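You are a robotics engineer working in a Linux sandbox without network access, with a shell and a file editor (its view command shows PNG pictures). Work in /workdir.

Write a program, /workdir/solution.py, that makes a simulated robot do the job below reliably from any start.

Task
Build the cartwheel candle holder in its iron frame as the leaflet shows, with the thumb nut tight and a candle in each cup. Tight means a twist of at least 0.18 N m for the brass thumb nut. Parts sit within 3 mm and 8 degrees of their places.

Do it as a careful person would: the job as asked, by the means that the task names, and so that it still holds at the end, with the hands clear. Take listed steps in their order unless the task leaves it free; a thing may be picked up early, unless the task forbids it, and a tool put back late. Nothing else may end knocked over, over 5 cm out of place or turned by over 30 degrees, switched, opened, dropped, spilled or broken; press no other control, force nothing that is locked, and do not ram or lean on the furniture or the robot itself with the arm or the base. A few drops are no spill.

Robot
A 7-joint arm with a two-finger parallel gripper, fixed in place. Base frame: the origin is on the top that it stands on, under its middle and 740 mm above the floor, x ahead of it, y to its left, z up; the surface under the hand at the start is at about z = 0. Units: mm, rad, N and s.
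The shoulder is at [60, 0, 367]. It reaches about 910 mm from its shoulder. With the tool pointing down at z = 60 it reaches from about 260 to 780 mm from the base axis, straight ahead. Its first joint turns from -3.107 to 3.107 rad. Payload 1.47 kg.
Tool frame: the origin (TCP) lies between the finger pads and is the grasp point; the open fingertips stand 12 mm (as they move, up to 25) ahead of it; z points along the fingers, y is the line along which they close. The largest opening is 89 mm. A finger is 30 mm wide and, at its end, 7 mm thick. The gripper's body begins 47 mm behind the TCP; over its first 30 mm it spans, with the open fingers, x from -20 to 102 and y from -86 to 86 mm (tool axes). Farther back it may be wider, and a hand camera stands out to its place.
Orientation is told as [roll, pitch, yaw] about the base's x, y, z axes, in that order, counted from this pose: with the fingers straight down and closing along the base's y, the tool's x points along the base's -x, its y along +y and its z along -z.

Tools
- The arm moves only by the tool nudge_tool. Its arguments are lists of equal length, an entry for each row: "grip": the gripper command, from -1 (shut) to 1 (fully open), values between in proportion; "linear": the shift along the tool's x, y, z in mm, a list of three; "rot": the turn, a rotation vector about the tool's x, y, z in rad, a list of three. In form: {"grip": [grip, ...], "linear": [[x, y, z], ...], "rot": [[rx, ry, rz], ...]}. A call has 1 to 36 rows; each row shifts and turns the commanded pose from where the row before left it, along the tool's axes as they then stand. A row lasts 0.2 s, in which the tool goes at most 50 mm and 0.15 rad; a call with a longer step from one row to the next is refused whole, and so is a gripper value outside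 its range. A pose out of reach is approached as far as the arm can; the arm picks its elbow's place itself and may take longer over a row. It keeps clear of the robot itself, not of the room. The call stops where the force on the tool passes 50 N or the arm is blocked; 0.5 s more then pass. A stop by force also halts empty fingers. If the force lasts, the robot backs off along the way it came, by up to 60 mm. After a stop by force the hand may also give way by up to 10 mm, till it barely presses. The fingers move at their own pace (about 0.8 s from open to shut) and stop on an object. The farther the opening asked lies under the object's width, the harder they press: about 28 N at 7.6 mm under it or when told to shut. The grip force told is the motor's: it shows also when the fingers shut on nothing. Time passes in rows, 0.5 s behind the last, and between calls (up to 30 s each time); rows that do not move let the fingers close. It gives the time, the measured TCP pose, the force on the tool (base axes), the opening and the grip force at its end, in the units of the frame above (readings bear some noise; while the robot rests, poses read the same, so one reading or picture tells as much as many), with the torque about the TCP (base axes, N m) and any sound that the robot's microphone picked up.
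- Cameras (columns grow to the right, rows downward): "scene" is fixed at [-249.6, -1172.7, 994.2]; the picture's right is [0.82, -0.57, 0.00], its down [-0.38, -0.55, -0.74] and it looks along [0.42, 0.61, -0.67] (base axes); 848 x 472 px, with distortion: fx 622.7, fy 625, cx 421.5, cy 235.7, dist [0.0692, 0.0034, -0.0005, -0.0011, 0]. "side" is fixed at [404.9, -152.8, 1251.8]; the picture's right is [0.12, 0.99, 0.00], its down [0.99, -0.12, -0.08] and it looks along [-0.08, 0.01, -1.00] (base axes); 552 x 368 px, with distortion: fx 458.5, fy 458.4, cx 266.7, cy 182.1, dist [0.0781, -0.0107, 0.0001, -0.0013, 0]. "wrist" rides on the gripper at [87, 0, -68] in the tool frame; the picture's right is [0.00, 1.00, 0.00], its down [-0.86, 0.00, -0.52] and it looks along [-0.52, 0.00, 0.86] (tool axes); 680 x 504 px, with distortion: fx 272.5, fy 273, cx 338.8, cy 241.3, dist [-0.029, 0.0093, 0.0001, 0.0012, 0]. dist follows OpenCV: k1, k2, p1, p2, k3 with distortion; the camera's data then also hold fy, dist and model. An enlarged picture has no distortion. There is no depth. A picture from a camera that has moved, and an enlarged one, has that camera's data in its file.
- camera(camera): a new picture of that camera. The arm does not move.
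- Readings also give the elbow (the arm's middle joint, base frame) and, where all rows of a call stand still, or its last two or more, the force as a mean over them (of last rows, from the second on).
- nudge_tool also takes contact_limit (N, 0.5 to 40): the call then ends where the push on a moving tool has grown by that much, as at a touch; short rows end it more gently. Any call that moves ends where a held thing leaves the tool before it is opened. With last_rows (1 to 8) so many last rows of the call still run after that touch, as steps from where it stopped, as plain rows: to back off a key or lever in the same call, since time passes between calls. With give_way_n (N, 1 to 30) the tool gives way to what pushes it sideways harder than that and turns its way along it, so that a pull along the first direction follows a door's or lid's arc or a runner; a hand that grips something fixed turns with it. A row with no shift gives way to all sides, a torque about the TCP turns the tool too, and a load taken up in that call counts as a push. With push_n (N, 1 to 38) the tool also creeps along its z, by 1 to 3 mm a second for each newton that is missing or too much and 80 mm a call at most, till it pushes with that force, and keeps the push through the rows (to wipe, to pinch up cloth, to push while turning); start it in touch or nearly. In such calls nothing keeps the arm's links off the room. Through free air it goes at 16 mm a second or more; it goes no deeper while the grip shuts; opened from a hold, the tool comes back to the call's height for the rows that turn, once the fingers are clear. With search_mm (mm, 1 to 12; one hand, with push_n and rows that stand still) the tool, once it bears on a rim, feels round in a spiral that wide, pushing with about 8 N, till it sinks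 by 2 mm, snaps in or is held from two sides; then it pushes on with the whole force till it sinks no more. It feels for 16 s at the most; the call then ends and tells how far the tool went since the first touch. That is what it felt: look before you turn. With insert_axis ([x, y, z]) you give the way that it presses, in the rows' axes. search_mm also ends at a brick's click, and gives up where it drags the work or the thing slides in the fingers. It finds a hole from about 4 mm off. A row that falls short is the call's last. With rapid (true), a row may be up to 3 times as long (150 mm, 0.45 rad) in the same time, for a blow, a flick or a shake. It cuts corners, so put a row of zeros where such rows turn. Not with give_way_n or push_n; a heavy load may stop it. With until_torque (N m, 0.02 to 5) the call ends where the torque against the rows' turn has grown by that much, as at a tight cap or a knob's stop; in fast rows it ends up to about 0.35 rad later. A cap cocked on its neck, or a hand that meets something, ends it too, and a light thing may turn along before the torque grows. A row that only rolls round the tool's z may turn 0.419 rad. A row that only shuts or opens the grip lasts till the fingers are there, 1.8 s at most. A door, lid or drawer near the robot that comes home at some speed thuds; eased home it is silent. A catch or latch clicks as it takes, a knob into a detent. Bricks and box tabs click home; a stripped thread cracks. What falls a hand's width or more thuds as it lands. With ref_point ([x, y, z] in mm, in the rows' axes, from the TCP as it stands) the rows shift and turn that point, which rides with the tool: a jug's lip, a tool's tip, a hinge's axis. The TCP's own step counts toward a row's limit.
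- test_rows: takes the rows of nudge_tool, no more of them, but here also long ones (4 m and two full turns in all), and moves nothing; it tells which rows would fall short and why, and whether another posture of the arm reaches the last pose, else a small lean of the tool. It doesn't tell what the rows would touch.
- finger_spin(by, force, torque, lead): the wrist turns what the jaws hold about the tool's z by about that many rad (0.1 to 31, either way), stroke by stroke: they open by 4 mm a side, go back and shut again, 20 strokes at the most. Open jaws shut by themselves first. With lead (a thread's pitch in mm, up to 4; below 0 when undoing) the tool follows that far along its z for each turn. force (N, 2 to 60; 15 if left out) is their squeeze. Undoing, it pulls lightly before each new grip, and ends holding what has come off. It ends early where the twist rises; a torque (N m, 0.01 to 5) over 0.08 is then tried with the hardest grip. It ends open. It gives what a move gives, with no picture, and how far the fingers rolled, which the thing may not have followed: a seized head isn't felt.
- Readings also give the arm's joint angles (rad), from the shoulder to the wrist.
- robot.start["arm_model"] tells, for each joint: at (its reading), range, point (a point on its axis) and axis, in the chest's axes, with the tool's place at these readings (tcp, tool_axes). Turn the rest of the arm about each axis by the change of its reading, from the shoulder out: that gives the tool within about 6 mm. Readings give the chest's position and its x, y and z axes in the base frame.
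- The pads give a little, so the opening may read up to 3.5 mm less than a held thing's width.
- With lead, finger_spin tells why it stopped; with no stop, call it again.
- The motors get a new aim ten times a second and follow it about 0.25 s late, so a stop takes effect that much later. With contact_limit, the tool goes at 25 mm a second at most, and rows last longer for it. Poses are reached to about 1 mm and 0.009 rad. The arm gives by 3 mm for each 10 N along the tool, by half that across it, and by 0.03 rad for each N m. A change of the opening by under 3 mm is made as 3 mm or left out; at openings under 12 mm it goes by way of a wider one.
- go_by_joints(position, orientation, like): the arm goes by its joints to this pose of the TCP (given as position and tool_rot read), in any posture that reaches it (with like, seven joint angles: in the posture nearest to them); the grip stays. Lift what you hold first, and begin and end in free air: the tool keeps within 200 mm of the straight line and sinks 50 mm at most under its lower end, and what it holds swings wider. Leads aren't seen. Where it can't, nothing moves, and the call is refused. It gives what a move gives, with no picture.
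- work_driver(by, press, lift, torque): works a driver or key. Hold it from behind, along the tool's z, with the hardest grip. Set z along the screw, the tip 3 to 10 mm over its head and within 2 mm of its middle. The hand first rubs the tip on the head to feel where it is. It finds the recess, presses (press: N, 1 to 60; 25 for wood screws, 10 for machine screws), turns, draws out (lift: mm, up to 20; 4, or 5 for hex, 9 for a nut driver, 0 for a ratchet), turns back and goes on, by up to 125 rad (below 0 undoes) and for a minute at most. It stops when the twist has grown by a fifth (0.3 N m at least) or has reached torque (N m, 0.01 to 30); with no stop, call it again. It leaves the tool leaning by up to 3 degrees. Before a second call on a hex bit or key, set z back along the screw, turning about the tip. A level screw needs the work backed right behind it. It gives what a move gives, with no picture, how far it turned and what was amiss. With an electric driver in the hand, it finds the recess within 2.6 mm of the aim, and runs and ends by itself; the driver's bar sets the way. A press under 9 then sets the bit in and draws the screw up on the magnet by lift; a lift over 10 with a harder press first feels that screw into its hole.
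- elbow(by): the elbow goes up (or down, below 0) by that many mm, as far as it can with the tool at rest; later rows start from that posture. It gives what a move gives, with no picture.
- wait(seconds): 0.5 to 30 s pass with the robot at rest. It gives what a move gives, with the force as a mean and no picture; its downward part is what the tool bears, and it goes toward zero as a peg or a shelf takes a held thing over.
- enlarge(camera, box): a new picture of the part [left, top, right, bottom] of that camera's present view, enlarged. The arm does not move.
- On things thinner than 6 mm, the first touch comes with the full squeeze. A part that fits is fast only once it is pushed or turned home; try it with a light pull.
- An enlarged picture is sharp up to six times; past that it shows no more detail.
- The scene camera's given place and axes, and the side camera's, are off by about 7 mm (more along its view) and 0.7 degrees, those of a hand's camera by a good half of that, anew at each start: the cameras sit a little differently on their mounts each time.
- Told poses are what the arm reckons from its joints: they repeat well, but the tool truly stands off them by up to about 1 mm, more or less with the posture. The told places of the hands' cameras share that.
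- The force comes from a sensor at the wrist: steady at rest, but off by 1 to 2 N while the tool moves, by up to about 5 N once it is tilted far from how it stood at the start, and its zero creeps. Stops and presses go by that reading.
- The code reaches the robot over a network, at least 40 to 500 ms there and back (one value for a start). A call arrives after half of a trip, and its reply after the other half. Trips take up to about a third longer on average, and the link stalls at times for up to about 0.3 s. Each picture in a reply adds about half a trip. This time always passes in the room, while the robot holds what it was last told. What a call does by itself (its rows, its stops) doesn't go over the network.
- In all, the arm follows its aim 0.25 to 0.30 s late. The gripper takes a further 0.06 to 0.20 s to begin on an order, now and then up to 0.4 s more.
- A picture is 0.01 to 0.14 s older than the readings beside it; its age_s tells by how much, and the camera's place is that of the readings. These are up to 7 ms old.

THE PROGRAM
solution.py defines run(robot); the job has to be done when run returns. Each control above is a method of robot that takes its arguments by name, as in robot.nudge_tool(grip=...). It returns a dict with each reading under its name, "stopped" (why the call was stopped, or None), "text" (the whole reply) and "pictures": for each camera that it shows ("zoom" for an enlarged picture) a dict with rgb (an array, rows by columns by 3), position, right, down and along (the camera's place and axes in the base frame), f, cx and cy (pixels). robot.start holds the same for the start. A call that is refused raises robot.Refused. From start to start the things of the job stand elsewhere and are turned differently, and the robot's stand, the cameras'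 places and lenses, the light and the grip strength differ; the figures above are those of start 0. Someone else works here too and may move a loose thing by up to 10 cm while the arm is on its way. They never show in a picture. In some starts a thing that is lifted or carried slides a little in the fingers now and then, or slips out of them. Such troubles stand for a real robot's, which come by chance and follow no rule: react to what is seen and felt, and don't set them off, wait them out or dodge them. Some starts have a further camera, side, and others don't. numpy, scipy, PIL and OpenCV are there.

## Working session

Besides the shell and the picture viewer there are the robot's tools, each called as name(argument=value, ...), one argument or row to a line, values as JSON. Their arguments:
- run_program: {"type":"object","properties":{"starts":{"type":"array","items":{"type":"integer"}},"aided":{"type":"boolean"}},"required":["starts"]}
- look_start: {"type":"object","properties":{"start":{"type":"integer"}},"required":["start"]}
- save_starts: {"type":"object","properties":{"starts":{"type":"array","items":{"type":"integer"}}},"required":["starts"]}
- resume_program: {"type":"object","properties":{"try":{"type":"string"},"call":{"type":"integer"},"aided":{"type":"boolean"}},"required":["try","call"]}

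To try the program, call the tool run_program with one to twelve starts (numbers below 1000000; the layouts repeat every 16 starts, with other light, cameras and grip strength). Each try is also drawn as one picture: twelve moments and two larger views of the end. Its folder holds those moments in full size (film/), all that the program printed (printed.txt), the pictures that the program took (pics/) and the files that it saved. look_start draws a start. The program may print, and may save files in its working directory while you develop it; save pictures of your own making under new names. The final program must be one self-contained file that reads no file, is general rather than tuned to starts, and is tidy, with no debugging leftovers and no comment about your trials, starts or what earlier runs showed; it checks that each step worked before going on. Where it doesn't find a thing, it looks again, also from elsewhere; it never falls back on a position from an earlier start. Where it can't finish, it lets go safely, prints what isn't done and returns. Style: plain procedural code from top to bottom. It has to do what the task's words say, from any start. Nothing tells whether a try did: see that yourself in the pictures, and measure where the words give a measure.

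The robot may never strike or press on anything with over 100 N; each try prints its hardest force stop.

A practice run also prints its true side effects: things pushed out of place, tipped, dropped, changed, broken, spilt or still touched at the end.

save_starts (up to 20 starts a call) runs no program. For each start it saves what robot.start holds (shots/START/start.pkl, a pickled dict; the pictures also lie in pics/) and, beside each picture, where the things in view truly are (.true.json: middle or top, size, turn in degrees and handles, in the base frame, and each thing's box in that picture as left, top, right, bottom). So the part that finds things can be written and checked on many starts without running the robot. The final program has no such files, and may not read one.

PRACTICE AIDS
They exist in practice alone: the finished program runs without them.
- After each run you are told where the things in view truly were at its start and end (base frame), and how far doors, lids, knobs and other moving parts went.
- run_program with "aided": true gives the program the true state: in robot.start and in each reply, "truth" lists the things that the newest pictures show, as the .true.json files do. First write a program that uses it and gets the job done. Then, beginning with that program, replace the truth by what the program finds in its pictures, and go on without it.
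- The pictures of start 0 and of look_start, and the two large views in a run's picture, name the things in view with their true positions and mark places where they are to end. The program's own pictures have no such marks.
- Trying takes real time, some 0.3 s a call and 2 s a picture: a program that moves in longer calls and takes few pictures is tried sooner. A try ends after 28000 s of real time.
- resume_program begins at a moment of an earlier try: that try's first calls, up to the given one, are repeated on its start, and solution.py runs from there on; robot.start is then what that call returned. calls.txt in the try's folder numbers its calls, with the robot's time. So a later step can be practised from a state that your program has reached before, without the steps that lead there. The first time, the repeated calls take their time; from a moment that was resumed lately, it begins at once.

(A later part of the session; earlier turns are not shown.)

```bash
cd /workdir && cat dev/src/a_head.py dev/src/b0_shapes.py dev/src/b1_hand.py dev/src/b_arm.py
```

```text
import heapq
from functools import lru_cache
from itertools import islice, product
from types import SimpleNamespace as Record

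import cv2
import numpy as np
from scipy.spatial import cKDTree, distance
from scipy.spatial.transform import Rotation

PI = np.pi
X, Y, Z = np.eye(3)
DOWN = np.diag([-1.0, 1.0, -1.0, 1.0])      # fingers straight down, closing along the base's y

S = Record()                                # everything known about the robot and the table


class Trouble(Exception):
    """A step did not work."""


# ---------------------------------------------------------------- poses (4 x 4 matrices, mm)

def shift(x=0.0, y=0.0, z=0.0):
    T = np.eye(4)
    T[:3, 3] = x, y, z
    return T


def turn(vector):
    T = np.eye(4)
    T[:3, :3] = cv2.Rodrigues(np.array(vector, float))[0]
    return T


def flat(x, y, z, yaw):
    return shift(x, y, z) @ turn(yaw * Z)


def inverse(T):
    return np.linalg.inv(T)


def apply(T, points):
    return points @ T[:3, :3].T + T[:3, 3]


def rotvec(T):
    return Rotation.from_matrix(T[:3, :3]).as_rotvec()


def norm(v):
    return np.linalg.norm(v, axis=-1)


def unit(v):
    return v / np.maximum(norm(v), 1e-9)[..., None]


def wrap(angle, period=2 * PI):
    return (angle + period / 2) % period - period / 2


def heading(T):
    return np.arctan2(T[1, 0], T[0, 0])


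def halfway(A, B):
    return shift(*(B - A)[:3, 3] / 2) @ A @ turn(rotvec(inverse(A) @ B) / 2)


def between(A, B, step, angle):
    """Poses on the straight way from A to B, without A."""
    way, spin = B[:3, 3] - A[:3, 3], rotvec(inverse(A) @ B)
    n = int(max(1, np.ceil(norm(way) / step), np.ceil(norm(spin) / angle)))
    return [shift(*way * k / n) @ A @ turn(spin * k / n) for k in range(1, n + 1)]


# ---------------------------------------------------------------- solids

def arc(radius, first=0.0, last=None, n=32):
    """Points on an arc (degrees), or on a whole circle."""
    angles = np.linspace(first, first + 360 if last is None else last, n, endpoint=last is not None)
    return radius * np.c_[np.cos(np.radians(angles)), np.sin(np.radians(angles))]


def level(outline, z):
    return np.c_[np.array(outline, float), np.full(len(outline), z)]


def loft(*rings):
    """The faces of the solid through these anticlockwise rings."""
    faces = [] if np.allclose(rings[0], rings[-1]) else [rings[0][::-1], rings[-1]]
    for a, b in zip(rings, rings[1:]):
        faces += list(np.stack([a, np.roll(a, -1, 0), np.roll(b, -1, 0), b], 1))
    return faces


def prism(outline, bottom, top):
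    return loft(level(outline, bottom), level(outline, top))


def box(x0, x1, y0, y1, z0, z1):
    return prism([(x0, y0), (x1, y0), (x1, y1), (x0, y1)], z0, z1)


def lathe(profile, n=32):
    return loft(*[level(arc(radius, n=n), z) for radius, z in profile])


def moved(T, faces):
    return [apply(T, face) for face in faces]


def solid(material, faces, marks=(), spacing=2.5):
    """A shape with its faces, points along its edges and a cloud of points on it. Marks are loops seen on a face."""
    normals = unit(np.array([np.cross(face, np.roll(face, -1, 0)).sum(0) for face in faces]))
    sides = {}
    for face, normal in zip(faces, normals):
        for a, b in zip(face, np.roll(face, -1, 0)):
            sides.setdefault(frozenset([tuple(a.round(3)), tuple(b.round(3))]), []).append((a, b, normal))
    edges = [(*s[0], s[1][2], s[0][2] @ s[1][2] < 0.85) for s in sides.values() if len(s) == 2]
    for mark in marks:
        normal = unit(np.cross(mark, np.roll(mark, -1, 0)).sum(0))
        edges += [(a, b, normal, normal, True) for a, b in zip(mark, np.roll(mark, -1, 0))]
    a, b, left, right, sharp = map(np.array, zip(*edges))
    counts = np.ceil(norm(b - a) / spacing).astype(int)
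    edge = np.repeat(np.arange(len(a)), counts)
    points = a[edge] + (b - a)[edge] * np.concatenate([(np.arange(n) + 0.5) / n for n in counts])[:, None]
    cloud = [points, *faces]
    for p, q, r, s in (face for face in faces if len(face) == 4):
        u, v = np.meshgrid(*[np.linspace(0, 1, 2 + int(norm(side) / spacing / 2)) for side in (q - p, s - p)])
        cloud.append(p + np.c_[u.ravel(), v.ravel(), (u * v).ravel()] @ [q - p, s - p, p - q + r - s])
    cloud = np.vstack(cloud)
    cloud = cloud[np.unique((cloud / spacing).round(), axis=0, return_index=True)[1]]
    middle = (cloud.min(0) + cloud.max(0)) / 2
    return Record(material=material, normals=normals, starts=np.cumsum([0] + [len(face) for face in faces[:-1]]),
                  tails=np.vstack(faces), heads=np.vstack([np.roll(face, -1, 0) for face in faces]),
                  points=points, along=unit(b - a)[edge], left=left[edge], right=right[edge], sharp=sharp[edge],
                  weight=(norm(b - a) / counts / spacing)[edge], cloud=cloud, middle=middle,
                  radius=norm(cloud - middle).max())


def behind(shape, pose, eye, points):
    """Which of the points the shape hides from the eye."""
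    eye, rays = apply(inverse(pose), eye), (points - eye) @ pose[:3, :3]
    nearest = np.clip(rays @ (shape.middle - eye) / norm(rays) ** 2, 0, 1)
    hidden = norm(eye + rays * nearest[:, None] - shape.middle) < shape.radius
    if hidden.any():
        rays, tails, heads = rays[hidden], shape.tails - eye, shape.heads - eye
        across = np.cross(rays, [0.31, 0.83, 0.46])
        above = across @ heads.T > 0
        crossing = ((across @ tails.T > 0) != above) & ((rays @ np.cross(tails, heads).T > 0) == above)
        slope = rays @ shape.normals.T
        depth = (tails[shape.starts] * shape.normals).sum(1) / np.minimum(slope, -1e-9)
        hidden[hidden] = (np.logical_xor.reduceat(crossing, shape.starts, 1) & (slope < 0) & (depth > 0)
                          & (depth < 1 - 0.6 / norm(rays)[:, None])).any(1)
    return hidden


# ---------------------------------------------------------------- the kit

SHEET = turn(PI / 6 * Y) @ turn(-PI / 2 * Z) @ turn(PI / 2 * X)       # the leaflet's page leans back by 30 degrees


def frame_shape():
    faces = lathe([(120, 10), (144.5, 10), (144.5, 25), (141.6, 25), (141.5, 13), (120, 13), (120, 10)], 72)
    faces += prism(arc(27), 10, 13)
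    faces += loft(*[level(arc(radius, 30, n=6), z) for radius, z in ((9.24, 13), (9.24, 29.5), (4.9, 37))])
    faces += lathe([(4, 37), (4, 62.3), (3.2, 63.5)], 16)
    roof = [(-4.1, 13), (4.1, 13), (4.1, 29.5), (1.1, 35.3), (-1.1, 35.3), (-4.1, 29.5)]
    divider = moved(turn(PI / 2 * Z) @ turn(PI / 2 * X), prism(roof, 114, 141.5))
    for angle in (60, 180, 300):
        faces += moved(turn(np.radians(angle) * Z), box(25, 120, -9, 9, 10, 12.9) + divider)
    return solid("iron", faces, spacing=4)


def rim_shape():
    """Its origin is the wheel's middle, level with its underside."""
    def ends(radius):
        return 60 - np.degrees(np.arcsin(4.35 / radius))
    outer, side = arc(140, -ends(140), ends(140), 25), np.degrees(np.arcsin(6.35 / 112))
    inner = [arc(112, ends(112), 30 + side, 6), arc(112, 30 - side, side - 30, 12), arc(112, -30 - side, -ends(112), 6)]
    notch = [apply(turn(angle * Z), level([(126, 6.35), (126, -6.35)], 0))[:, :2] for angle in (PI / 6, -PI / 6)]
    faces = prism(np.vstack([outer, *inner]), 0, 13)
    faces += prism(np.vstack([outer, inner[0], notch[0], inner[1], notch[1], inner[2]]), 13, 26)
    return solid("wood", faces, [level(arc(4.4, n=16) + (126, 0), 26)])


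def hub_shape():
    side = np.degrees(np.arcsin(6.35 / 28))
    lobes = [arc(28, angle + side, angle + 60 - side, 5) for angle in range(0, 360, 60)]
    slots = [apply(turn(k * PI / 3 * Z), level([(15, -6.35), (15, 6.35)], 0))[:, :2] for k in range(6)]
    faces = prism(np.vstack(lobes), 0, 13) + prism(np.vstack([np.vstack(pair) for pair in zip(slots, lobes)]), 13, 26)
    return solid("wood", faces, [level(arc(9.6, n=6), 26)])


def spoke_shape():
    """It lies along x, with its origin in its middle."""
    def section(half, chamfer, z):
        h, c = half, half - chamfer
        return level([(h, -c), (h, c), (c, h), (-c, h), (-h, c), (-h, -c), (-c, -h), (c, -h)], z)
    half = [(7.5, 3, 41), (6, 1.2, 41), (6, 1.2, 53.8), (4.8, 0.5, 55)]
    rings = [section(h, c, -z) for h, c, z in half[::-1]] + [section(h, c, z) for h, c, z in half]
    return solid("wood", moved(turn(PI / 2 * Y), loft(*rings)))


def washer_shape():
    return solid("iron", lathe([(28, 0), (28, 3), (11, 3), (11, 13), (4.5, 13), (4.5, 0.5)], 48))


def nut_shape():
    return solid("brass", lathe([(9, 0), (9, 6), (14, 6), (14, 16), (10.7, 20.1), (5.5, 21.6), (0.5, 22)], 40))


def cup_shape():
    return solid("brass", lathe([(3, 0), (4, 1), (4, 12), (18, 12), (23.9, 15.3), (24.1, 16), (12.9, 13.5), (12.9, 34.3),
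                                 (14.7, 36), (12.3, 36), (11.45, 32.5), (11.45, 16)], 40))


def candle_shape():
    return solid("wax", lathe([(10.9, 0), (10.9, 85), (9.05, 94), (1.2, 102), (0.7, 102.1), (0.7, 106.6)]))


def block_shape():
    """Its two rows of holes run along y."""
    return solid("pine", box(-62.5, 62.5, -110, 110, 0, 20), spacing=4)


@lru_cache(None)
def leaflet_shape(whole=True):
    """It faces -x, with its origin under the middle of its lower edge. The whole has a foot and struts behind the page."""
    panels = [(x, x + 100.5, y, y + 87.5) for x in (-201, -100.5, 0, 100.5) for y in (99, 186.5)]
    marks = [box(*panel, -1, 0)[1] for panel in panels + [(-201, 0, 11, 99), (0, 201, 11, 99)]]
    page, back = moved(SHEET, box(-210, 210, 3, 305, -3, 0)), box(6, 160, -210, 210, 0, 3)
    for y in (-125, 129):
        back += moved(shift(y=y) @ turn(PI / 2 * X), prism([(8, 3.1), (158, 3.1), (150, 250)], 0, 4))
    return solid("table", page + back if whole else page, moved(SHEET, marks), spacing=5)


def stand_shape():
    """The robot's own foot, plate, first link and mast."""
    faces = lathe([(125, 0), (125, 70)], 24) + box(-138, 138, -130, 217, 70, 100)
    faces += moved(shift(60), lathe([(63, 100), (55, 330)], 16)) + moved(shift(-100, 168), lathe([(32, 100), (32, 900)], 12))
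    return solid("iron", faces, spacing=5)


def read_kit():
    """Each kind of thing: how many there are, the turn after which it looks the same, and the ways it may rest."""
    def kind(shape, count, period, *rests):
        poses = [shift(*-apply(turn(tilt * Y), shape.middle)[:2], z) @ turn(tilt * Y) for tilt, z in rests or [(0, 0)]]
        return Record(shape=shape, count=count, period=np.radians(period), rests=poses)
    S.kinds = dict(frame=kind(frame_shape(), 1, 120), block=kind(block_shape(), 1, 180), rim=kind(rim_shape(), 3, 360),
                   hub=kind(hub_shape(), 1, 60), spoke=kind(spoke_shape(), 6, 180, (0, 7.5)),
                   candle=kind(candle_shape(), 3, 0, (0, 0), (PI / 2, 11)), nut=kind(nut_shape(), 1, 0),
                   cup=kind(cup_shape(), 3, 0, (0, 0), (0.68, 1.9)), washer=kind(washer_shape(), 1, 0))
    S.things = [Record(kind="stand", shape=stand_shape(), pose=np.eye(4), seat=None)]


def make_thing(kind, pose):
    return Record(kind=kind, shape=S.kinds[kind].shape, pose=pose, seat=None, score=0.0, share=0.0, evidence=0.0, tumbled=False)


def forget(thing):
    S.things = [other for other in S.things if other is not thing]


def things_of(kind):
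    return [thing for thing in S.things if thing.kind == kind]


def loose(kind):
    return [thing for thing in things_of(kind) if thing.seat is None and thing is not S.load]


def missing(kind):
    return len(things_of(kind)) < S.kinds[kind].count


# ---------------------------------------------------------------- the hand

def fingertip(gap):
    """How far the fingertips stand ahead of the TCP."""
    return float(np.interp(gap, [0, 13, 27, 40, 54, 71, 89], [24.6, 25.1, 25.2, 24.2, 22.2, 18.5, 12.3]))


def hand_boxes(gap):
    """Boxes (x0, x1, y0, y1, z0, z1) in the tool frame that hold the hand; the first four are the fingers."""
    tip, pad = fingertip(gap), gap / 2
    link, link_z = (np.interp(gap, [0, 27, 40, 62, 89], v) for v in ([52, 65, 70, 78, 86], [-38, -44, -48, -55, -68]))
    side = [(-15.5, 15.5, pad, pad + 7.5, tip - 9, tip), (-15.5, 15.5, pad, pad + 14.5, tip - 42, tip - 9),
            (-16, 16, min(pad, 10), pad + 18, -60, tip - 42), (-9, 9, 10, (pad + 18 + link) / 2 + 4, -80, (tip - 42 + link_z) / 2),
            (-9, 9, 0, link + 2, -105, link_z)]
    both = [(x0, x1, *sorted((s * y0, s * y1)), z0, z1) for x0, x1, y0, y1, z0, z1 in side for s in (1, -1)]
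    return np.array(both + [(-26, 31, -52, 52, -100, -47), (-39, 39, -56, 56, -185, -100), (-45, 45, -45, 45, -300, -185),
                            (-58, -26, -19, 19, -122, -79), (72, 111, -24, 24, -104, -63), (31, 90, -12, 12, -130, -88)])


@lru_cache(None)
def hand_shape(gap):
    """What of the hand can hide things from its camera."""
    return solid("iron", [face for b in hand_boxes(gap)[:11] for face in box(*(b + [-2, 2, -1, 1, -2, 2]))], spacing=50)


# ---------------------------------------------------------------- the arm's kinematics

def read_arm_model():
    model, chest = S.robot.start["arm_model"], np.array(S.robot.start["chest position"])
    tool = shift(*(chest + model["tcp"]))
    tool[:3, :3] = Rotation.from_matrix(np.array(model["tool_axes"]).T).as_matrix()
    S.arm = Record(at=np.array(model["at"]), points=chest + model["point"], tool=tool,
                   axes=unit(np.array(model["axis"])), limits=np.array(model["range"]) + [0.1, -0.1])
    S.arm.limits[3, 0] = 0.68               # the elbow is never quite straight
    S.shoulder = S.arm.points[0]


def azimuth_of(point):
    return np.arctan2(point[1] - S.shoulder[1], point[0] - S.shoulder[0])


def radius_of(point):
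    return norm(point[..., :2] - S.shoulder[:2])


def forward(q):
    """The tool's pose at the joint angles q, and each joint's place and axis."""
    T, points, axes = np.eye(4), [], []
    for point, axis, angle in zip(S.arm.points, S.arm.axes, q - S.arm.at):
        points.append(apply(T, point))
        axes.append(T[:3, :3] @ axis)
        step = turn(axis * angle)
        step[:3, 3] = point - step[:3, :3] @ point
        T = T @ step
    return T @ S.arm.tool, np.array(points), np.array(axes)


def too_far(T):
    return norm(apply(T, -247 * Z) - S.shoulder) > 722


def posture(T, q=None, swing=0.0):
    """Joint angles for the tool pose T, near q or else with the elbow up and swung aside; None if out of reach."""
    low, high = S.arm.limits.T
    if too_far(T):
        return None
    if q is None:
        q = np.array([azimuth_of(apply(T, -247 * Z)) - 0.7 * swing, 0.1, swing, 1.7, 0, 1.3, 0])
        q[6] = heading(inverse(forward(q)[0]) @ T)
    q = np.clip(q, low, high)
    for _ in range(40):
        now, points, axes = forward(q)
        error = np.r_[(T - now)[:3, 3] / 300, rotvec(T @ inverse(now))]
        if norm(error) < 2e-4:
            return q
        J = np.c_[np.cross(axes, now[:3, 3] - points) / 300, axes].T
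        ease = np.array([1, 1, 0.05, 1, 1, 1, 1])
        for _ in range(2):
            step = ease * (J.T @ np.linalg.solve(J * ease @ J.T + 1e-4 * np.eye(6), error))
            ease = ease * ((q + step > low) & (q + step < high) | (q > low) & (q < high))
        q = np.clip(q + step * min(1, 0.4 / np.abs(step).max(initial=1e-9)), low, high)
    return None


# ---------------------------------------------------------------- the robot's controls

def note(reply):
    """Keeps the readings of a reply."""
    S.tool = shift(*reply["position"])
    S.tool[:3, :3] = Rotation.from_euler("xyz", reply["tool_rot"]).as_matrix() @ DOWN[:3, :3]
    S.joints = np.array(reply["joint angles"])
    S.gap, S.twist = reply["finger_gap"], reply["moment"][2]
    S.force = np.array(reply["ft_force"])  #dbg
    debug_reply(reply)  #dbg
    return reply


def rows_for(poses):
    steps = [inverse(A) @ B for A, B in zip([S.aim] + poses, poses)]
    return dict(grip=[float(np.clip(S.opening / 44.4 - 1, -1, 1))] * len(steps),
                linear=[step[:3, 3].tolist() for step in steps],
                rot=[rotvec(step).tolist() for step in steps])


def arrived(goal, slack):
    return norm((S.tool - goal)[:3, 3]) < slack and norm(rotvec(inverse(goal) @ S.tool)) < slack / 100


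def follow(poses, **options):
    """Moves the tool through the poses, a row each. Returns why it stopped short, or None.

    The rows are relative, so the pose that the arm is thought to aim at is drawn towards the readings."""
    for first in range(0, len(poses), 36):
        some = poses[first:first + 36]
        stopped = note(S.robot.nudge_tool(**rows_for(some), **options))["stopped"]
        S.aim = S.tool if stopped else some[-1]
        if stopped:
            return stopped
    if arrived(S.aim, 8):
        S.aim = halfway(S.aim, S.tool)
    return None


def move(T, step=40.0, **options):
    return follow(between(S.aim, T, step, 0.14), **options)


def roll(angle, **options):
    """Turns the tool about its own axis."""
    steps = np.linspace(0, angle, 2 + int(abs(angle) / 0.4))[1:]
    return follow([S.aim @ turn(step * Z) for step in steps], **options)


def set_opening(opening):
    S.opening = opening
    follow([S.aim])


def straighten(azimuth):
    """Takes the arm, which is high above the table, by its joints to its usual posture with the elbow up."""
    T = high_pose(azimuth)
    angles = Rotation.from_matrix((T @ DOWN)[:3, :3]).as_euler("xyz")
    try:
        reply = S.robot.go_by_joints(position=T[:3, 3].tolist(), orientation=angles.tolist(), like=posture(T).tolist())
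    except S.robot.Refused:
        return
    S.aim = S.tool if note(reply)["stopped"] else T
    follow([S.aim])
```

```bash
cd /workdir && cat dev/src/c_cam.py dev/src/d_find.py
```

```text
# ---------------------------------------------------------------- the wrist camera

def read_camera_model():
    picture = S.robot.start["pictures"]["wrist"]
    camera = shift(*picture["position"])
    camera[:3, :3] = Rotation.from_matrix(np.array([picture[axis] for axis in ("right", "down", "along")]).T).as_matrix()
    S.mount = inverse(S.tool) @ camera
    S.told_mount = S.mount  #dbg
    S.lens = Record(size=np.array(picture["rgb"].shape[1::-1]), f=picture["f"],
                    centre=np.array([picture["cx"], picture["cy"]]))


def make_view(rgb, f, centre, tool, gap):
    tones = cv2.GaussianBlur(np.sqrt(rgb.astype(np.float32) / 255), (0, 0), 0.8)
    return Record(rgb=rgb, tones=tones, f=f, centre=np.array(centre), tool=tool, gap=gap)


def photograph(points, margin):
    """An enlarged picture from the wrist camera that shows the points and this many mm around them."""
    seen = apply(inverse(S.tool @ S.mount), np.atleast_2d(points))
    depth = np.maximum(seen[:, 2:], 40)
    low = (S.lens.centre + S.lens.f * (seen[:, :2] - margin) / depth).min(0).clip(0, S.lens.size)
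    high = (S.lens.centre + S.lens.f * (seen[:, :2] + margin) / depth).max(0).clip(0, S.lens.size)
    half = max(0.2, ((high - low) / S.lens.size).max()) * S.lens.size / 2
    middle = np.clip((low + high) / 2, half, S.lens.size - half)
    window = np.rint(np.r_[middle - half, middle + half]).astype(int).tolist()
    picture = S.robot.enlarge(camera="wrist", box=window)["pictures"]["zoom"]
    view = make_view(np.array(picture["rgb"]), picture["f"], (picture["cx"], picture["cy"]), S.tool, S.gap)
    debug_view(view)  #dbg
    return view


def project(view, points):
    """Pixels and depths of points in the base frame."""
    seen = apply(inverse(view.tool @ S.mount), points)
    return view.centre + view.f * seen[..., :2] / np.maximum(seen[..., 2:], 1), seen[..., 2]


def in_picture(view, pixels, margin=3):
    return ((pixels > margin) & (pixels < np.array(view.rgb.shape[1::-1]) - 1 - margin)).all(-1)


def sample(image, pixels):
    return cv2.remap(image, pixels.astype(np.float32), None, cv2.INTER_LINEAR, borderMode=cv2.BORDER_REPLICATE)


def pose_to_see(point, reach, yaw, slant=0.0):
    """The tool pose that has the point in the clear upper half of the picture, seen at this slant from above."""
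    camera = flat(*point, yaw - PI / 2) @ turn((PI - slant) * X) @ shift(z=-reach) @ turn(-0.28 * X)
    return camera @ inverse(S.mount)


def ramp(value, none, full):
    return np.clip((value - none) / (full - none), 0, 1)


def likeness(material, tones):
    """How much (0 to 1) these colours look like the material."""
    red, green, blue = np.moveaxis(np.log((tones ** 2 + 0.012) / S.white), -1, 0)
    warm, yellow = red - blue, 2 * green - red - blue
    if material == "iron":
        return ramp(warm, 0.45, 0.3) * ramp(red, -0.7, -1.1)
    if material == "table":
        return ramp(np.abs(warm), 0.35, 0.2) * ramp(red, -0.9, -0.5) * ramp(yellow, 0.3, 0.15)
    if material == "pine":
        return ramp(warm, 0.25, 0.35) * ramp(warm, 0.68, 0.55) * ramp(red, -0.8, -0.4)
    golden = ramp(yellow / np.maximum(warm, 0.4), 0.17, 0.3)
    return ramp(warm, 0.42, 0.62) * dict(wood=1 - golden, brass=golden, wax=golden * ramp(warm, 1.6, 1.25))[material]


def silhouette(shape, corners, size, used=None):
    """The pixels that the shape covers when the corners of its faces lie at these pixels."""
    mask = np.zeros(size, np.uint8)
    corners, ends = np.rint(np.clip(corners, -1e4, 1e4) * 8).astype(np.int32), np.r_[shape.starts[1:], len(corners)]
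    for start, end in np.c_[shape.starts, ends][slice(None) if used is None else used].tolist():
        cv2.fillPoly(mask, [corners[start:end]], 1, shift=3)
    return mask


# ---------------------------------------------------------------- fitting shapes to the edges in pictures

def in_sight(view, points, things):
    """Which points lie in the picture, hidden neither by the things nor by the hand."""
    pixels, depth = project(view, points)
    seen, eye = in_picture(view, pixels) & (depth > 20), (view.tool @ S.mount)[:3, 3]
    for thing in [Record(shape=hand_shape(round(view.gap)), pose=view.tool), *things]:
        seen[seen] = ~behind(thing.shape, thing.pose, eye, points[seen])
    return seen


def visible_edges(thing, view, others):
    """Points on the thing's edges that this view should show, with their directions and weights."""
    shape = thing.shape
    rays = (inverse(thing.pose) @ view.tool @ S.mount)[:3, 3] - shape.points
    left, right = (rays * shape.left).sum(1) > 0, (rays * shape.right).sum(1) > 0
    points = apply(thing.pose, shape.points)
    index = np.flatnonzero(((left != right) | left & shape.sharp) & in_picture(view, project(view, points)[0]))
    index = index[::1 + len(index) // 900]
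    index = index[in_sight(view, points[index], [*others, thing])]
    return points[index], shape.along[index] @ thing.pose[:3, :3].T, shape.weight[index], (left != right)[index]


def edge_profiles(thing, view, others, about, reach):
    """The contrast across each visible edge point, and how the point moves with the thing and with the camera."""
    points, along, weights, turning = visible_edges(thing, view, others)
    if len(points) < 8:
        return None
    camera = view.tool @ S.mount
    pixels, depth = project(view, points)
    tangent = unit(project(view, points + 0.1 * along)[0] - pixels)
    normal = tangent @ [[0, 1], [-1, 0]]
    scale = view.f / np.median(depth)
    half = int(2 * max(2.5, reach * scale)) + 1
    line = pixels[:, None] + normal[:, None] * np.arange(-half - 6, half + 7)[:, None] / 2
    tones = sum(sample(view.tones, line + k * tangent[:, None]) for k in (-2, 0, 2)) / 3
    mask = silhouette(thing.shape, project(view, apply(thing.pose, thing.shape.tails))[0], view.rgb.shape[:2])
    before, after = sample(mask, pixels[:, None] + normal[:, None] * [[-3], [3]]).T.astype(int)
    outline = turning * (before - after)
    like = cv2.blur(likeness(thing.shape.material, tones), (5, 1))
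    gain = np.clip(0.5 + 0.7 * outline[:, None] * (like[:, 2:-10] - like[:, 10:-2]), 0, 1)
    push = np.c_[normal, -(normal * (pixels - view.centre)).sum(1) / view.f] * (view.f / depth)[:, None]
    local = push @ camera[:3, :3].T @ about[:3, :3]
    rates = np.c_[local, np.cross(apply(inverse(about), points), local),
                  -push, -np.cross(apply(inverse(camera), points), push)]
    return Record(contrast=norm(tones[:, 7:-5] - tones[:, 5:-7]), gain=gain, rates=rates, scale=scale, half=half,
                  weights=weights * np.where(outline, 1, 0.5 * before * after), outline=outline != 0)


def nearest_edges(found):
    """How far (pixels) the picture's edge lies from each edge point, and how clear it is."""
    contrast, rows = found.contrast, np.arange(len(found.contrast))
    peaks = (contrast[:, 1:-1] >= contrast[:, 2:]) & (contrast[:, 1:-1] > contrast[:, :-2])
    offsets = np.arange(1 - found.half, found.half)
    best = (peaks * np.sqrt(contrast * found.gain ** 2)[:, 1:-1] * np.exp(-(offsets / found.half) ** 2)).argmax(1)
    a, b, c = (contrast[rows, best + k] for k in range(3))
    fraction = np.clip((a - c) / np.minimum(2 * (a - 2 * b + c), -1e-9), -0.5, 0.5)
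    clear = (b * found.gain[rows, best + 1]) ** 2
    return (offsets[best] + fraction) / 2, peaks[rows, best] * clear / (clear + 0.012 ** 2)


def twist(step):
    return shift(*step[:3]) @ turn(step[3:])


def fit(thing, views, spread, about=None, others=None, riders=(), mount_spread=np.zeros(6)):
    """Moves the thing's pose onto the edges in the views and returns the share of its edges that are seen there.

    spread tells how far it may be off along and about the axes of the pose `about` (by default the base's axes
    at its middle), mount_spread the same for the camera on its mount. The riders move with the thing.
    The thing's evidence grows with each of its edges that is seen and falls with each that is not."""
    about = shift(*centre_of(thing)) if about is None else about
    group = [(one, one.pose, [other for other in (S.things if others is None else others) if other is not one])
             for one in (thing, *riders)]
    spread, state, mount = np.r_[spread, mount_spread], np.zeros(12), S.mount
    doubt = 2.5 * max(spread[:3].max(), spread[3:6].max() * thing.shape.radius / 2, spread[6:9].max())
    share = 0.0
    for stage, reach in enumerate((doubt, min(doubt / 2, 2), min(doubt / 4, 1), 0.5, 0.4)):
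        founds = [edge_profiles(one, view, rest, about @ twist(state[:6]), reach) for one, _, rest in group for view in views]
        founds = [found for found in founds if found]
        if not founds:
            return 0.0
        if stage == 0:
            state = best_guess(founds, spread)
        else:
            offsets, clear = np.hstack([nearest_edges(found) for found in founds])
            rates = np.vstack([found.rates for found in founds]) * spread
            outline = np.concatenate([found.outline for found in founds])
            weights = np.concatenate([found.weights for found in founds]) * np.where(outline, 1, stage / 4) + 1e-9
            noise = np.concatenate([np.full(len(f.weights), np.hypot(0.4, f.scale * reach / 4)) for f in founds])
            prior, step = state / np.maximum(spread, 1e-12), np.zeros(12)
            for _ in range(6):
                misfit = (offsets - rates @ step) / noise
                w = weights * clear / (1 + misfit ** 2) / noise ** 2 * min(1, 60 * len(founds) / weights.sum())
                step = np.linalg.solve(rates.T * w @ rates + np.eye(12), rates.T * w @ offsets - prior)
            state = state + step * spread
            hits = clear * (np.abs(misfit) < 2)
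            share, thing.evidence = np.average(hits, weights=weights * (0.3 + outline)), (hits - 0.25) @ weights
        for one, first, _ in group:
            one.pose = about @ twist(state[:6]) @ inverse(about) @ first
        S.mount = mount @ twist(state[6:])
    return share


def best_guess(founds, spread):
    """Among many guesses, the step that brings most edge points onto contrast."""
    draws = np.random.default_rng(0).normal(size=(1200, 12))
    guesses = np.zeros((1, 12))
    for width in (1.1, 0.4, 0.15):
        guesses = np.vstack([guesses, np.repeat(guesses, 1200 // len(guesses), 0) + width * draws * (spread > 0)])
        merit = 0
        for found in founds:
            some = slice(None, None, 1 + len(found.weights) // 250)
            contrast = (found.gain * found.contrast / (found.contrast + 0.05))[some]
            blur = max(0.5, width * found.half / 12)
            contrast = np.pad(cv2.GaussianBlur(contrast, (0, 1), blur), ((0, 0), (1, 1)))
            cells = np.rint(2 * (guesses * spread) @ found.rates[some].T).astype(int) + found.half + 1
            cells = np.clip(cells, 0, contrast.shape[1] - 1)
            merit += contrast[np.arange(len(contrast)), cells] @ found.weights[some] * some.step
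        merit = merit * (1 - 0.004 * (guesses ** 2).sum(1))
        guesses = guesses[np.argsort(-merit)[:30]]
    return guesses[0] * spread


def centre_of(thing):
    return apply(thing.pose, thing.shape.middle)


# ---------------------------------------------------------------- finding things

def read_white(views):
    """The table's colour: the commonest bright grey."""
    colours = np.vstack([view.tones[::8, ::8].reshape(-1, 3) for view in views]) ** 2
    S.white = np.median(colours[(colours.min(1) > 0.35) & (colours.min(1) > 0.8 * colours.max(1))], 0)


def covered(view, things):
    """The pixels of the view that show the hand or one of the things."""
    mask = np.zeros(view.rgb.shape[:2], np.uint8)
    for thing in [Record(shape=hand_shape(round(view.gap)), pose=view.tool), *things]:
        pixels, depth = project(view, apply(thing.pose, thing.shape.tails))
        if in_picture(view, pixels, -300).any():
            mask |= silhouette(thing.shape, pixels, mask.shape, np.minimum.reduceat(depth, thing.shape.starts) > 5)
    return mask


def blind(view, thing):
    """The pixels that tell nothing of the thing: they show the robot, the leaflet's page or something of its colour."""
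    material = thing.shape.material
    alike = ("brass", "wax") if material in ("brass", "wax") else (material,)
    mask = covered(view, [other for other in S.things if other is not thing and other.shape.material in alike])
    if material == "iron":
        mask = mask > covered(view, [other for other in S.things if other.seat and other.shape.material == "wood"])
    pages = [Record(shape=leaflet_shape(False), pose=leaflet.pose) for leaflet in things_of("leaflet")]
    return mask | covered(view, [other for other in things_of("stand") + things_of("candle") if other is not thing] + pages) > 0


def plan_view(views, images, cells, z):
    """The images laid out on the level z, each cell mostly from the view that sees it most steeply."""
    points = np.dstack([cells, np.full(cells.shape[:2], z)]).astype(np.float32)
    total, weights = 0, 1e-12
    for view, image in zip(views, images):
        pixels = project(view, points)[0]
        steep = unit((view.tool @ S.mount)[:3, 3] - points)[..., 2]
        values = sample(image, pixels)
        weight = in_picture(view, pixels, 0) * np.isfinite(values) * steep ** 16
        total, weights = total + weight * np.nan_to_num(values), weights + weight
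    return (total / weights).astype(np.float32)


def grid(middle, half, cell):
    steps = np.arange(-half, half + 1, cell)
    return np.stack(np.meshgrid(middle[0] + steps, middle[1] + steps), -1)


def find_leaflet(views):
    """The leaflet is where dark drawings and blank paper lie at the right places and heights, and where its edges fit."""
    rows = {48: ([-100, 100], [-175, -25, 25, 175]), 125: ([-150, -50, 50, 150], [-230, 230]), 170: ([], [-150, -50, 50, 150]),
            225: ([-150, -50, 50, 150], []), 288: ([-170, -110, -50, 50, 110, 170], [])}
    cells, inks = grid(S.shoulder, 900, 6), []
    for view in views:
        red = cv2.resize(view.tones[..., 0], None, fx=0.5, fy=0.5, interpolation=cv2.INTER_AREA)
        ink = np.minimum(cv2.morphologyEx(red, cv2.MORPH_BLACKHAT, np.ones((17, 17))), 0.2)
        inks.append(cv2.resize(cv2.GaussianBlur(ink, (0, 0), 5), view.rgb.shape[1::-1]))
    layers = {up: plan_view(views, inks, cells, apply(SHEET, up * Y)[2]) for up in rows}
    guesses = []
    for yaw in np.arange(-PI, PI, 0.04):
        score = 0
        for up, (dark, blank) in rows.items():
            for side in dark + blank:
                offset = np.rint(apply(turn(yaw * Z) @ SHEET, np.array([side, up, 0]))[1::-1] / -6).astype(int)
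                score = score + np.roll(np.minimum(layers[up], 0.08), offset, (0, 1)) * (1 if side in dark else -1)
        guesses.append((score.max(), yaw, np.unravel_index(score.argmax(), score.shape)))
    tries = []
    for score, yaw, cell in sorted(guesses, reverse=True):
        if len(tries) < 6 and all(abs(wrap(yaw - heading(tried.pose))) > 0.25 for tried in tries):
            tries.append(Record(kind="leaflet", shape=leaflet_shape(), pose=flat(*cells[cell], 0, yaw), seat=None, evidence=0))
            for doubt in (8, 4, 2):
                share = fit(tries[-1], views, [doubt, doubt, 0, 0, 0, doubt / 200])
            debug_say("leaflet", tries[-1].pose[:2, 3], yaw, score, share, tries[-1].evidence)  #dbg
    return max(tries, key=lambda tried: tried.evidence)


def yaws_for(kind, rest, step):
    """The turns to try for a thing that rests this way."""
    period = kind.period if rest[2, 2] > 0.99 else 2 * PI
    return np.linspace(0, period, max(1, int(period * kind.shape.radius / step)), endpoint=False)


def candidates(name, views, masks, middle, half, cell=3.0):
    """Poses, the best first, at which the kind's outline is filled with its colour and has little of it around."""
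    kind, cells = S.kinds[name], grid(middle, half, cell)
    images = [np.where(mask, np.nan, likeness(kind.shape.material, view.tones)).astype(np.float32)
              for view, mask in zip(views, masks)]
    grounds = [np.maximum(covered(view, S.things), likeness("table", view.tones)).astype(np.float32) for view in views]
    z = min(15, kind.shape.middle[2] + kind.rests[0][2, 3])
    colour = plan_view(views, images, cells, z)
    clutter = np.maximum(colour, 0.7 - plan_view(views, grounds, cells, z))
    size = int(kind.shape.radius / cell) + 7
    best, poses, which = np.zeros_like(colour), [], np.zeros(colour.shape, int)
    for rest in kind.rests:
        for yaw in yaws_for(kind, rest, 9):
            poses.append(turn(yaw * Z) @ rest)
            inside = silhouette(kind.shape, apply(poses[-1], kind.shape.tails)[:, :2] / cell + size, (2 * size + 1,) * 2)
            around = cv2.dilate(inside, np.ones((9, 9))) - cv2.dilate(inside, np.ones((3, 3)))
            score = cv2.filter2D(colour, -1, inside / inside.sum()) - cv2.filter2D(clutter, -1, around / around.sum())
            which[score > best], best = len(poses) - 1, np.maximum(best, score)
    peaks = np.argwhere((best == cv2.dilate(best, np.ones((9, 9)))) & (best > 0.3))
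    peaks = sorted(map(tuple, peaks), key=lambda peak: -best[peak])
    return [shift(*cells[peak]) @ poses[which[peak]] for peak in peaks[:kind.count + 5]]


def visible_share(thing, view):
    points = apply(thing.pose, thing.shape.cloud[::1 + len(thing.shape.cloud) // 60])
    return in_sight(view, points, [other for other in S.things if other is not thing and other.kind != "block"]).mean()


def steepness(thing, view):
    return unit((view.tool @ S.mount)[:3, 3] - centre_of(thing))[2]


def best_views(thing, views, count=3):
    """The views that show most of the thing."""
    seen = [visible_share(thing, view) * max(0.6, steepness(thing, view)) for view in views]
    return [views[i] for i in np.argsort(seen)[::-1][:count] if seen[i] > max(0.2, 0.6 * max(seen))]


def presence(thing, views):
    """How well (0 to 1) the thing's outline in the views is filled with its colour, with none of it around."""
    sums = np.full(5, 1e-9)
    for view in views:
        pixels, depth = project(view, apply(thing.pose, thing.shape.tails))
        if depth.min() < 20 or not in_picture(view, pixels).any():
            continue
        width = 2 * int(6 * view.f / depth.mean()) + 1
        inside = silhouette(thing.shape, pixels, view.rgb.shape[:2])
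        around = cv2.dilate(inside, np.ones((width, width))) > inside
        clear = ~blind(view, thing)
        filled, spilled = (likeness(thing.shape.material, view.tones[clear & (mask > 0)]) for mask in (inside, around))
        sums += filled.sum(), len(filled), spilled.sum(), len(spilled), inside.sum()
    return sums[0] / max(sums[1], 0.6 * sums[4]) * (1 - sums[2] / sums[3]) ** (1 if thing.kind == "frame" else 2)


def refit(thing, views, doubt):
    """Slides and turns a resting thing onto its picture; returns how sure it is that it is there."""
    kind = S.kinds[thing.kind]
    spin = 0 if thing.pose[2, 2] > 0.99 and not kind.period else doubt * min(0.05, 1.5 / kind.shape.radius)
    if thing.kind == "rim" and doubt > 2:
        fit(thing, views, [doubt, doubt, 0, 0, 0, spin])
        fit(thing, views, [0, 0, 0, 0, 0, doubt / 25], about=thing.pose)
    thing.share = fit(thing, views, [doubt, doubt, 0, 0, 0, spin])
    if thing.kind == "cup":
        thing.share = fit(thing, views, [1.5, 1.5, 0.5, 0, 0, spin / 3])
    thing.score = thing.share ** 0.25 * presence(thing, views)
    return thing.score


def merit(thing):
    return thing.score * thing.share


def settle(name, pose, views):
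    """The thing of this kind that fits the views best near the pose, in any of the ways that it may rest."""
    kind, poses = S.kinds[name], [pose]
    views = best_views(make_thing(name, pose), views)
    x, y, _ = apply(pose, kind.shape.middle)
    if name == "hub":
        poses += [pose @ turn(angle * Z) for angle in (-PI / 9, PI / 9)]
    if name == "cup" and pose[2, 3] < 5:
        poses = [flat(x, y, 0, yaw) @ rest for rest in kind.rests for yaw in yaws_for(kind, rest, 20)]
    tries = [make_thing(name, pose) for pose in poses]
    for thing in tries:
        if refit(thing, views, 4) < 0.2:
            break
    return max(tries, key=merit)


def block_seats(name):
    """Where the block holds candles and cups."""
    z = dict(candle=5, cup=10.5).get(name)
    return [block.pose @ shift(x, y, z) for block in things_of("block") for x in (-35, 35) for y in (-80, 0, 80) if z]


def least_score(name):
    """The score from which a thing is believed. Thin bars, and what is partly covered by other things, score low."""
    return dict(frame=0.15, block=0.3).get(name, 0.47)


def find(name, views, middle, half):
    """Adds the things of this kind that the views show and that are not known yet."""
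    def accept(poses):
        for thing in sorted((settle(name, pose, views) for pose in poses), key=lambda thing: -thing.score):
            debug_find(thing)  #dbg
            if missing(name) and min(thing.score, presence(thing, best_views(thing, views))) > least_score(name):
                S.things.append(thing)
    if missing(name):
        accept(block_seats(name))
    if missing(name):
        known = [thing for thing in S.things if thing.kind != "block"]
        accept(candidates(name, views, [covered(view, known) for view in views], middle, half))


def attitudes(name, step):
    """Turns, about this far apart, that a thing of this kind may have when it lies anyhow."""
    if name in ("rim", "spoke"):
        tilts = np.arange(0, 0.8, step) if name == "spoke" else np.arange(-0.5, 0.6, step)
        rolls = [-0.13, 0, 0.13] if name == "rim" and step < 0.3 else [0]
        return [turn(yaw * Z) @ turn(side * X + tilt * Y) for tilt in tilts for side in rolls
                for yaw in np.arange(0, 2 * PI, step / 2)]
    return [turn(yaw * Z) @ turn(tilt * Y) for tilt in np.linspace(0, PI, 1 + round(PI / step))
            for yaw in np.linspace(0, 2 * PI, 1 + int(2 * PI * np.sin(tilt) / step), endpoint=False)]


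def match_outlines(name, views, spot, half, step):
    """Poses near the spot, in any attitude and the best first, whose outlines in the views hold most of the colour."""
    shape = S.kinds[name].shape
    cells, heights = grid(spot, half, half / 16).reshape(-1, 2), np.arange(max(5, spot[2] - half), spot[2] + half, half / 16)
    places, layers, matches = np.stack([level(cells, z) for z in heights]), [], []
    for view in views:
        middle, depth = project(view, spot)
        zoom = min(1, 30 / shape.radius * depth / view.f)
        colour = np.where(blind(view, make_thing(name, None)), 0, likeness(shape.material, view.tones) - 0.4)
        colour = cv2.resize(colour.astype(np.float32), None, fx=zoom, fy=zoom, interpolation=cv2.INTER_AREA)
        layers.append((view, colour, middle, zoom, (project(view, places)[0] + 0.5) * zoom - 0.5))
    for attitude in attitudes(name, step):
        pose, filled = attitude @ shift(*-shape.middle), 0
        corners = apply(pose, shape.tails)
        for view, colour, middle, zoom, pixels in layers:
            inside = silhouette(shape, (project(view, spot + corners)[0] - middle) * zoom + 35, (71, 71))
            filled += sample(cv2.filter2D(colour, -1, inside.astype(np.float32), borderType=cv2.BORDER_CONSTANT), pixels)
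        filled[heights + corners[:, 2].min() < -3] = -np.inf
        matches.append((filled.max(), shift(*places[np.unravel_index(filled.argmax(), filled.shape)]) @ pose))
    return [pose for _, pose in sorted(matches, key=lambda match: -match[0])]


def make_out(name, views, spot):
    """The thing of this kind, lying anyhow near the spot, that fits the views best."""
    kind = S.kinds[name]
    spot = apply(match_outlines(name, views, spot * [1, 1, 0] + 40 * Z, 50, 0.5)[0], kind.shape.middle)
    spins = dict(hub=[0 * Z, 0.35 * Z, -0.35 * Z], spoke=[0 * X, 0.5 * X, -0.5 * X]).get(name, [0 * Z])
    tries = [make_thing(name, pose @ turn(spin))
             for pose in match_outlines(name, views, spot, 16, 0.25)[:9 // len(spins)] for spin in spins]
    levers = np.sqrt(kind.shape.cloud.var(0).sum() - kind.shape.cloud.var(0))
    for thing in tries:
        for doubt in (3, 3, 1.5, 0.8):
            spread = np.r_[[doubt] * 3, doubt / np.maximum(levers, 20)]
            thing.share = fit(thing, views, spread, about=thing.pose @ shift(*kind.shape.middle))
        thing.score, thing.tumbled = thing.share ** 0.25 * presence(thing, views), True

    def belief(thing):
        sunk = -apply(thing.pose, kind.shape.cloud)[:, 2].min()
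        debug_say("      try", centre_of(thing), thing.pose[:3, 2], thing.score, thing.share, thing.evidence, sunk)  #dbg
        return thing.evidence * thing.score * ramp(sunk, 6, 2.5) * (1 if thing.tumbled else 1.15)
    best = max(tries, key=belief)
    axis = best.pose[:3, 2]
    for rest in kind.rests:
        yaw = heading(best.pose) if kind.period else np.arctan2(axis[1], axis[0])
        tries.append(make_thing(name, flat(*centre_of(best)[:2], 0, yaw) @ rest))
        refit(tries[-1], views, 2)
    return max(tries, key=belief)
```

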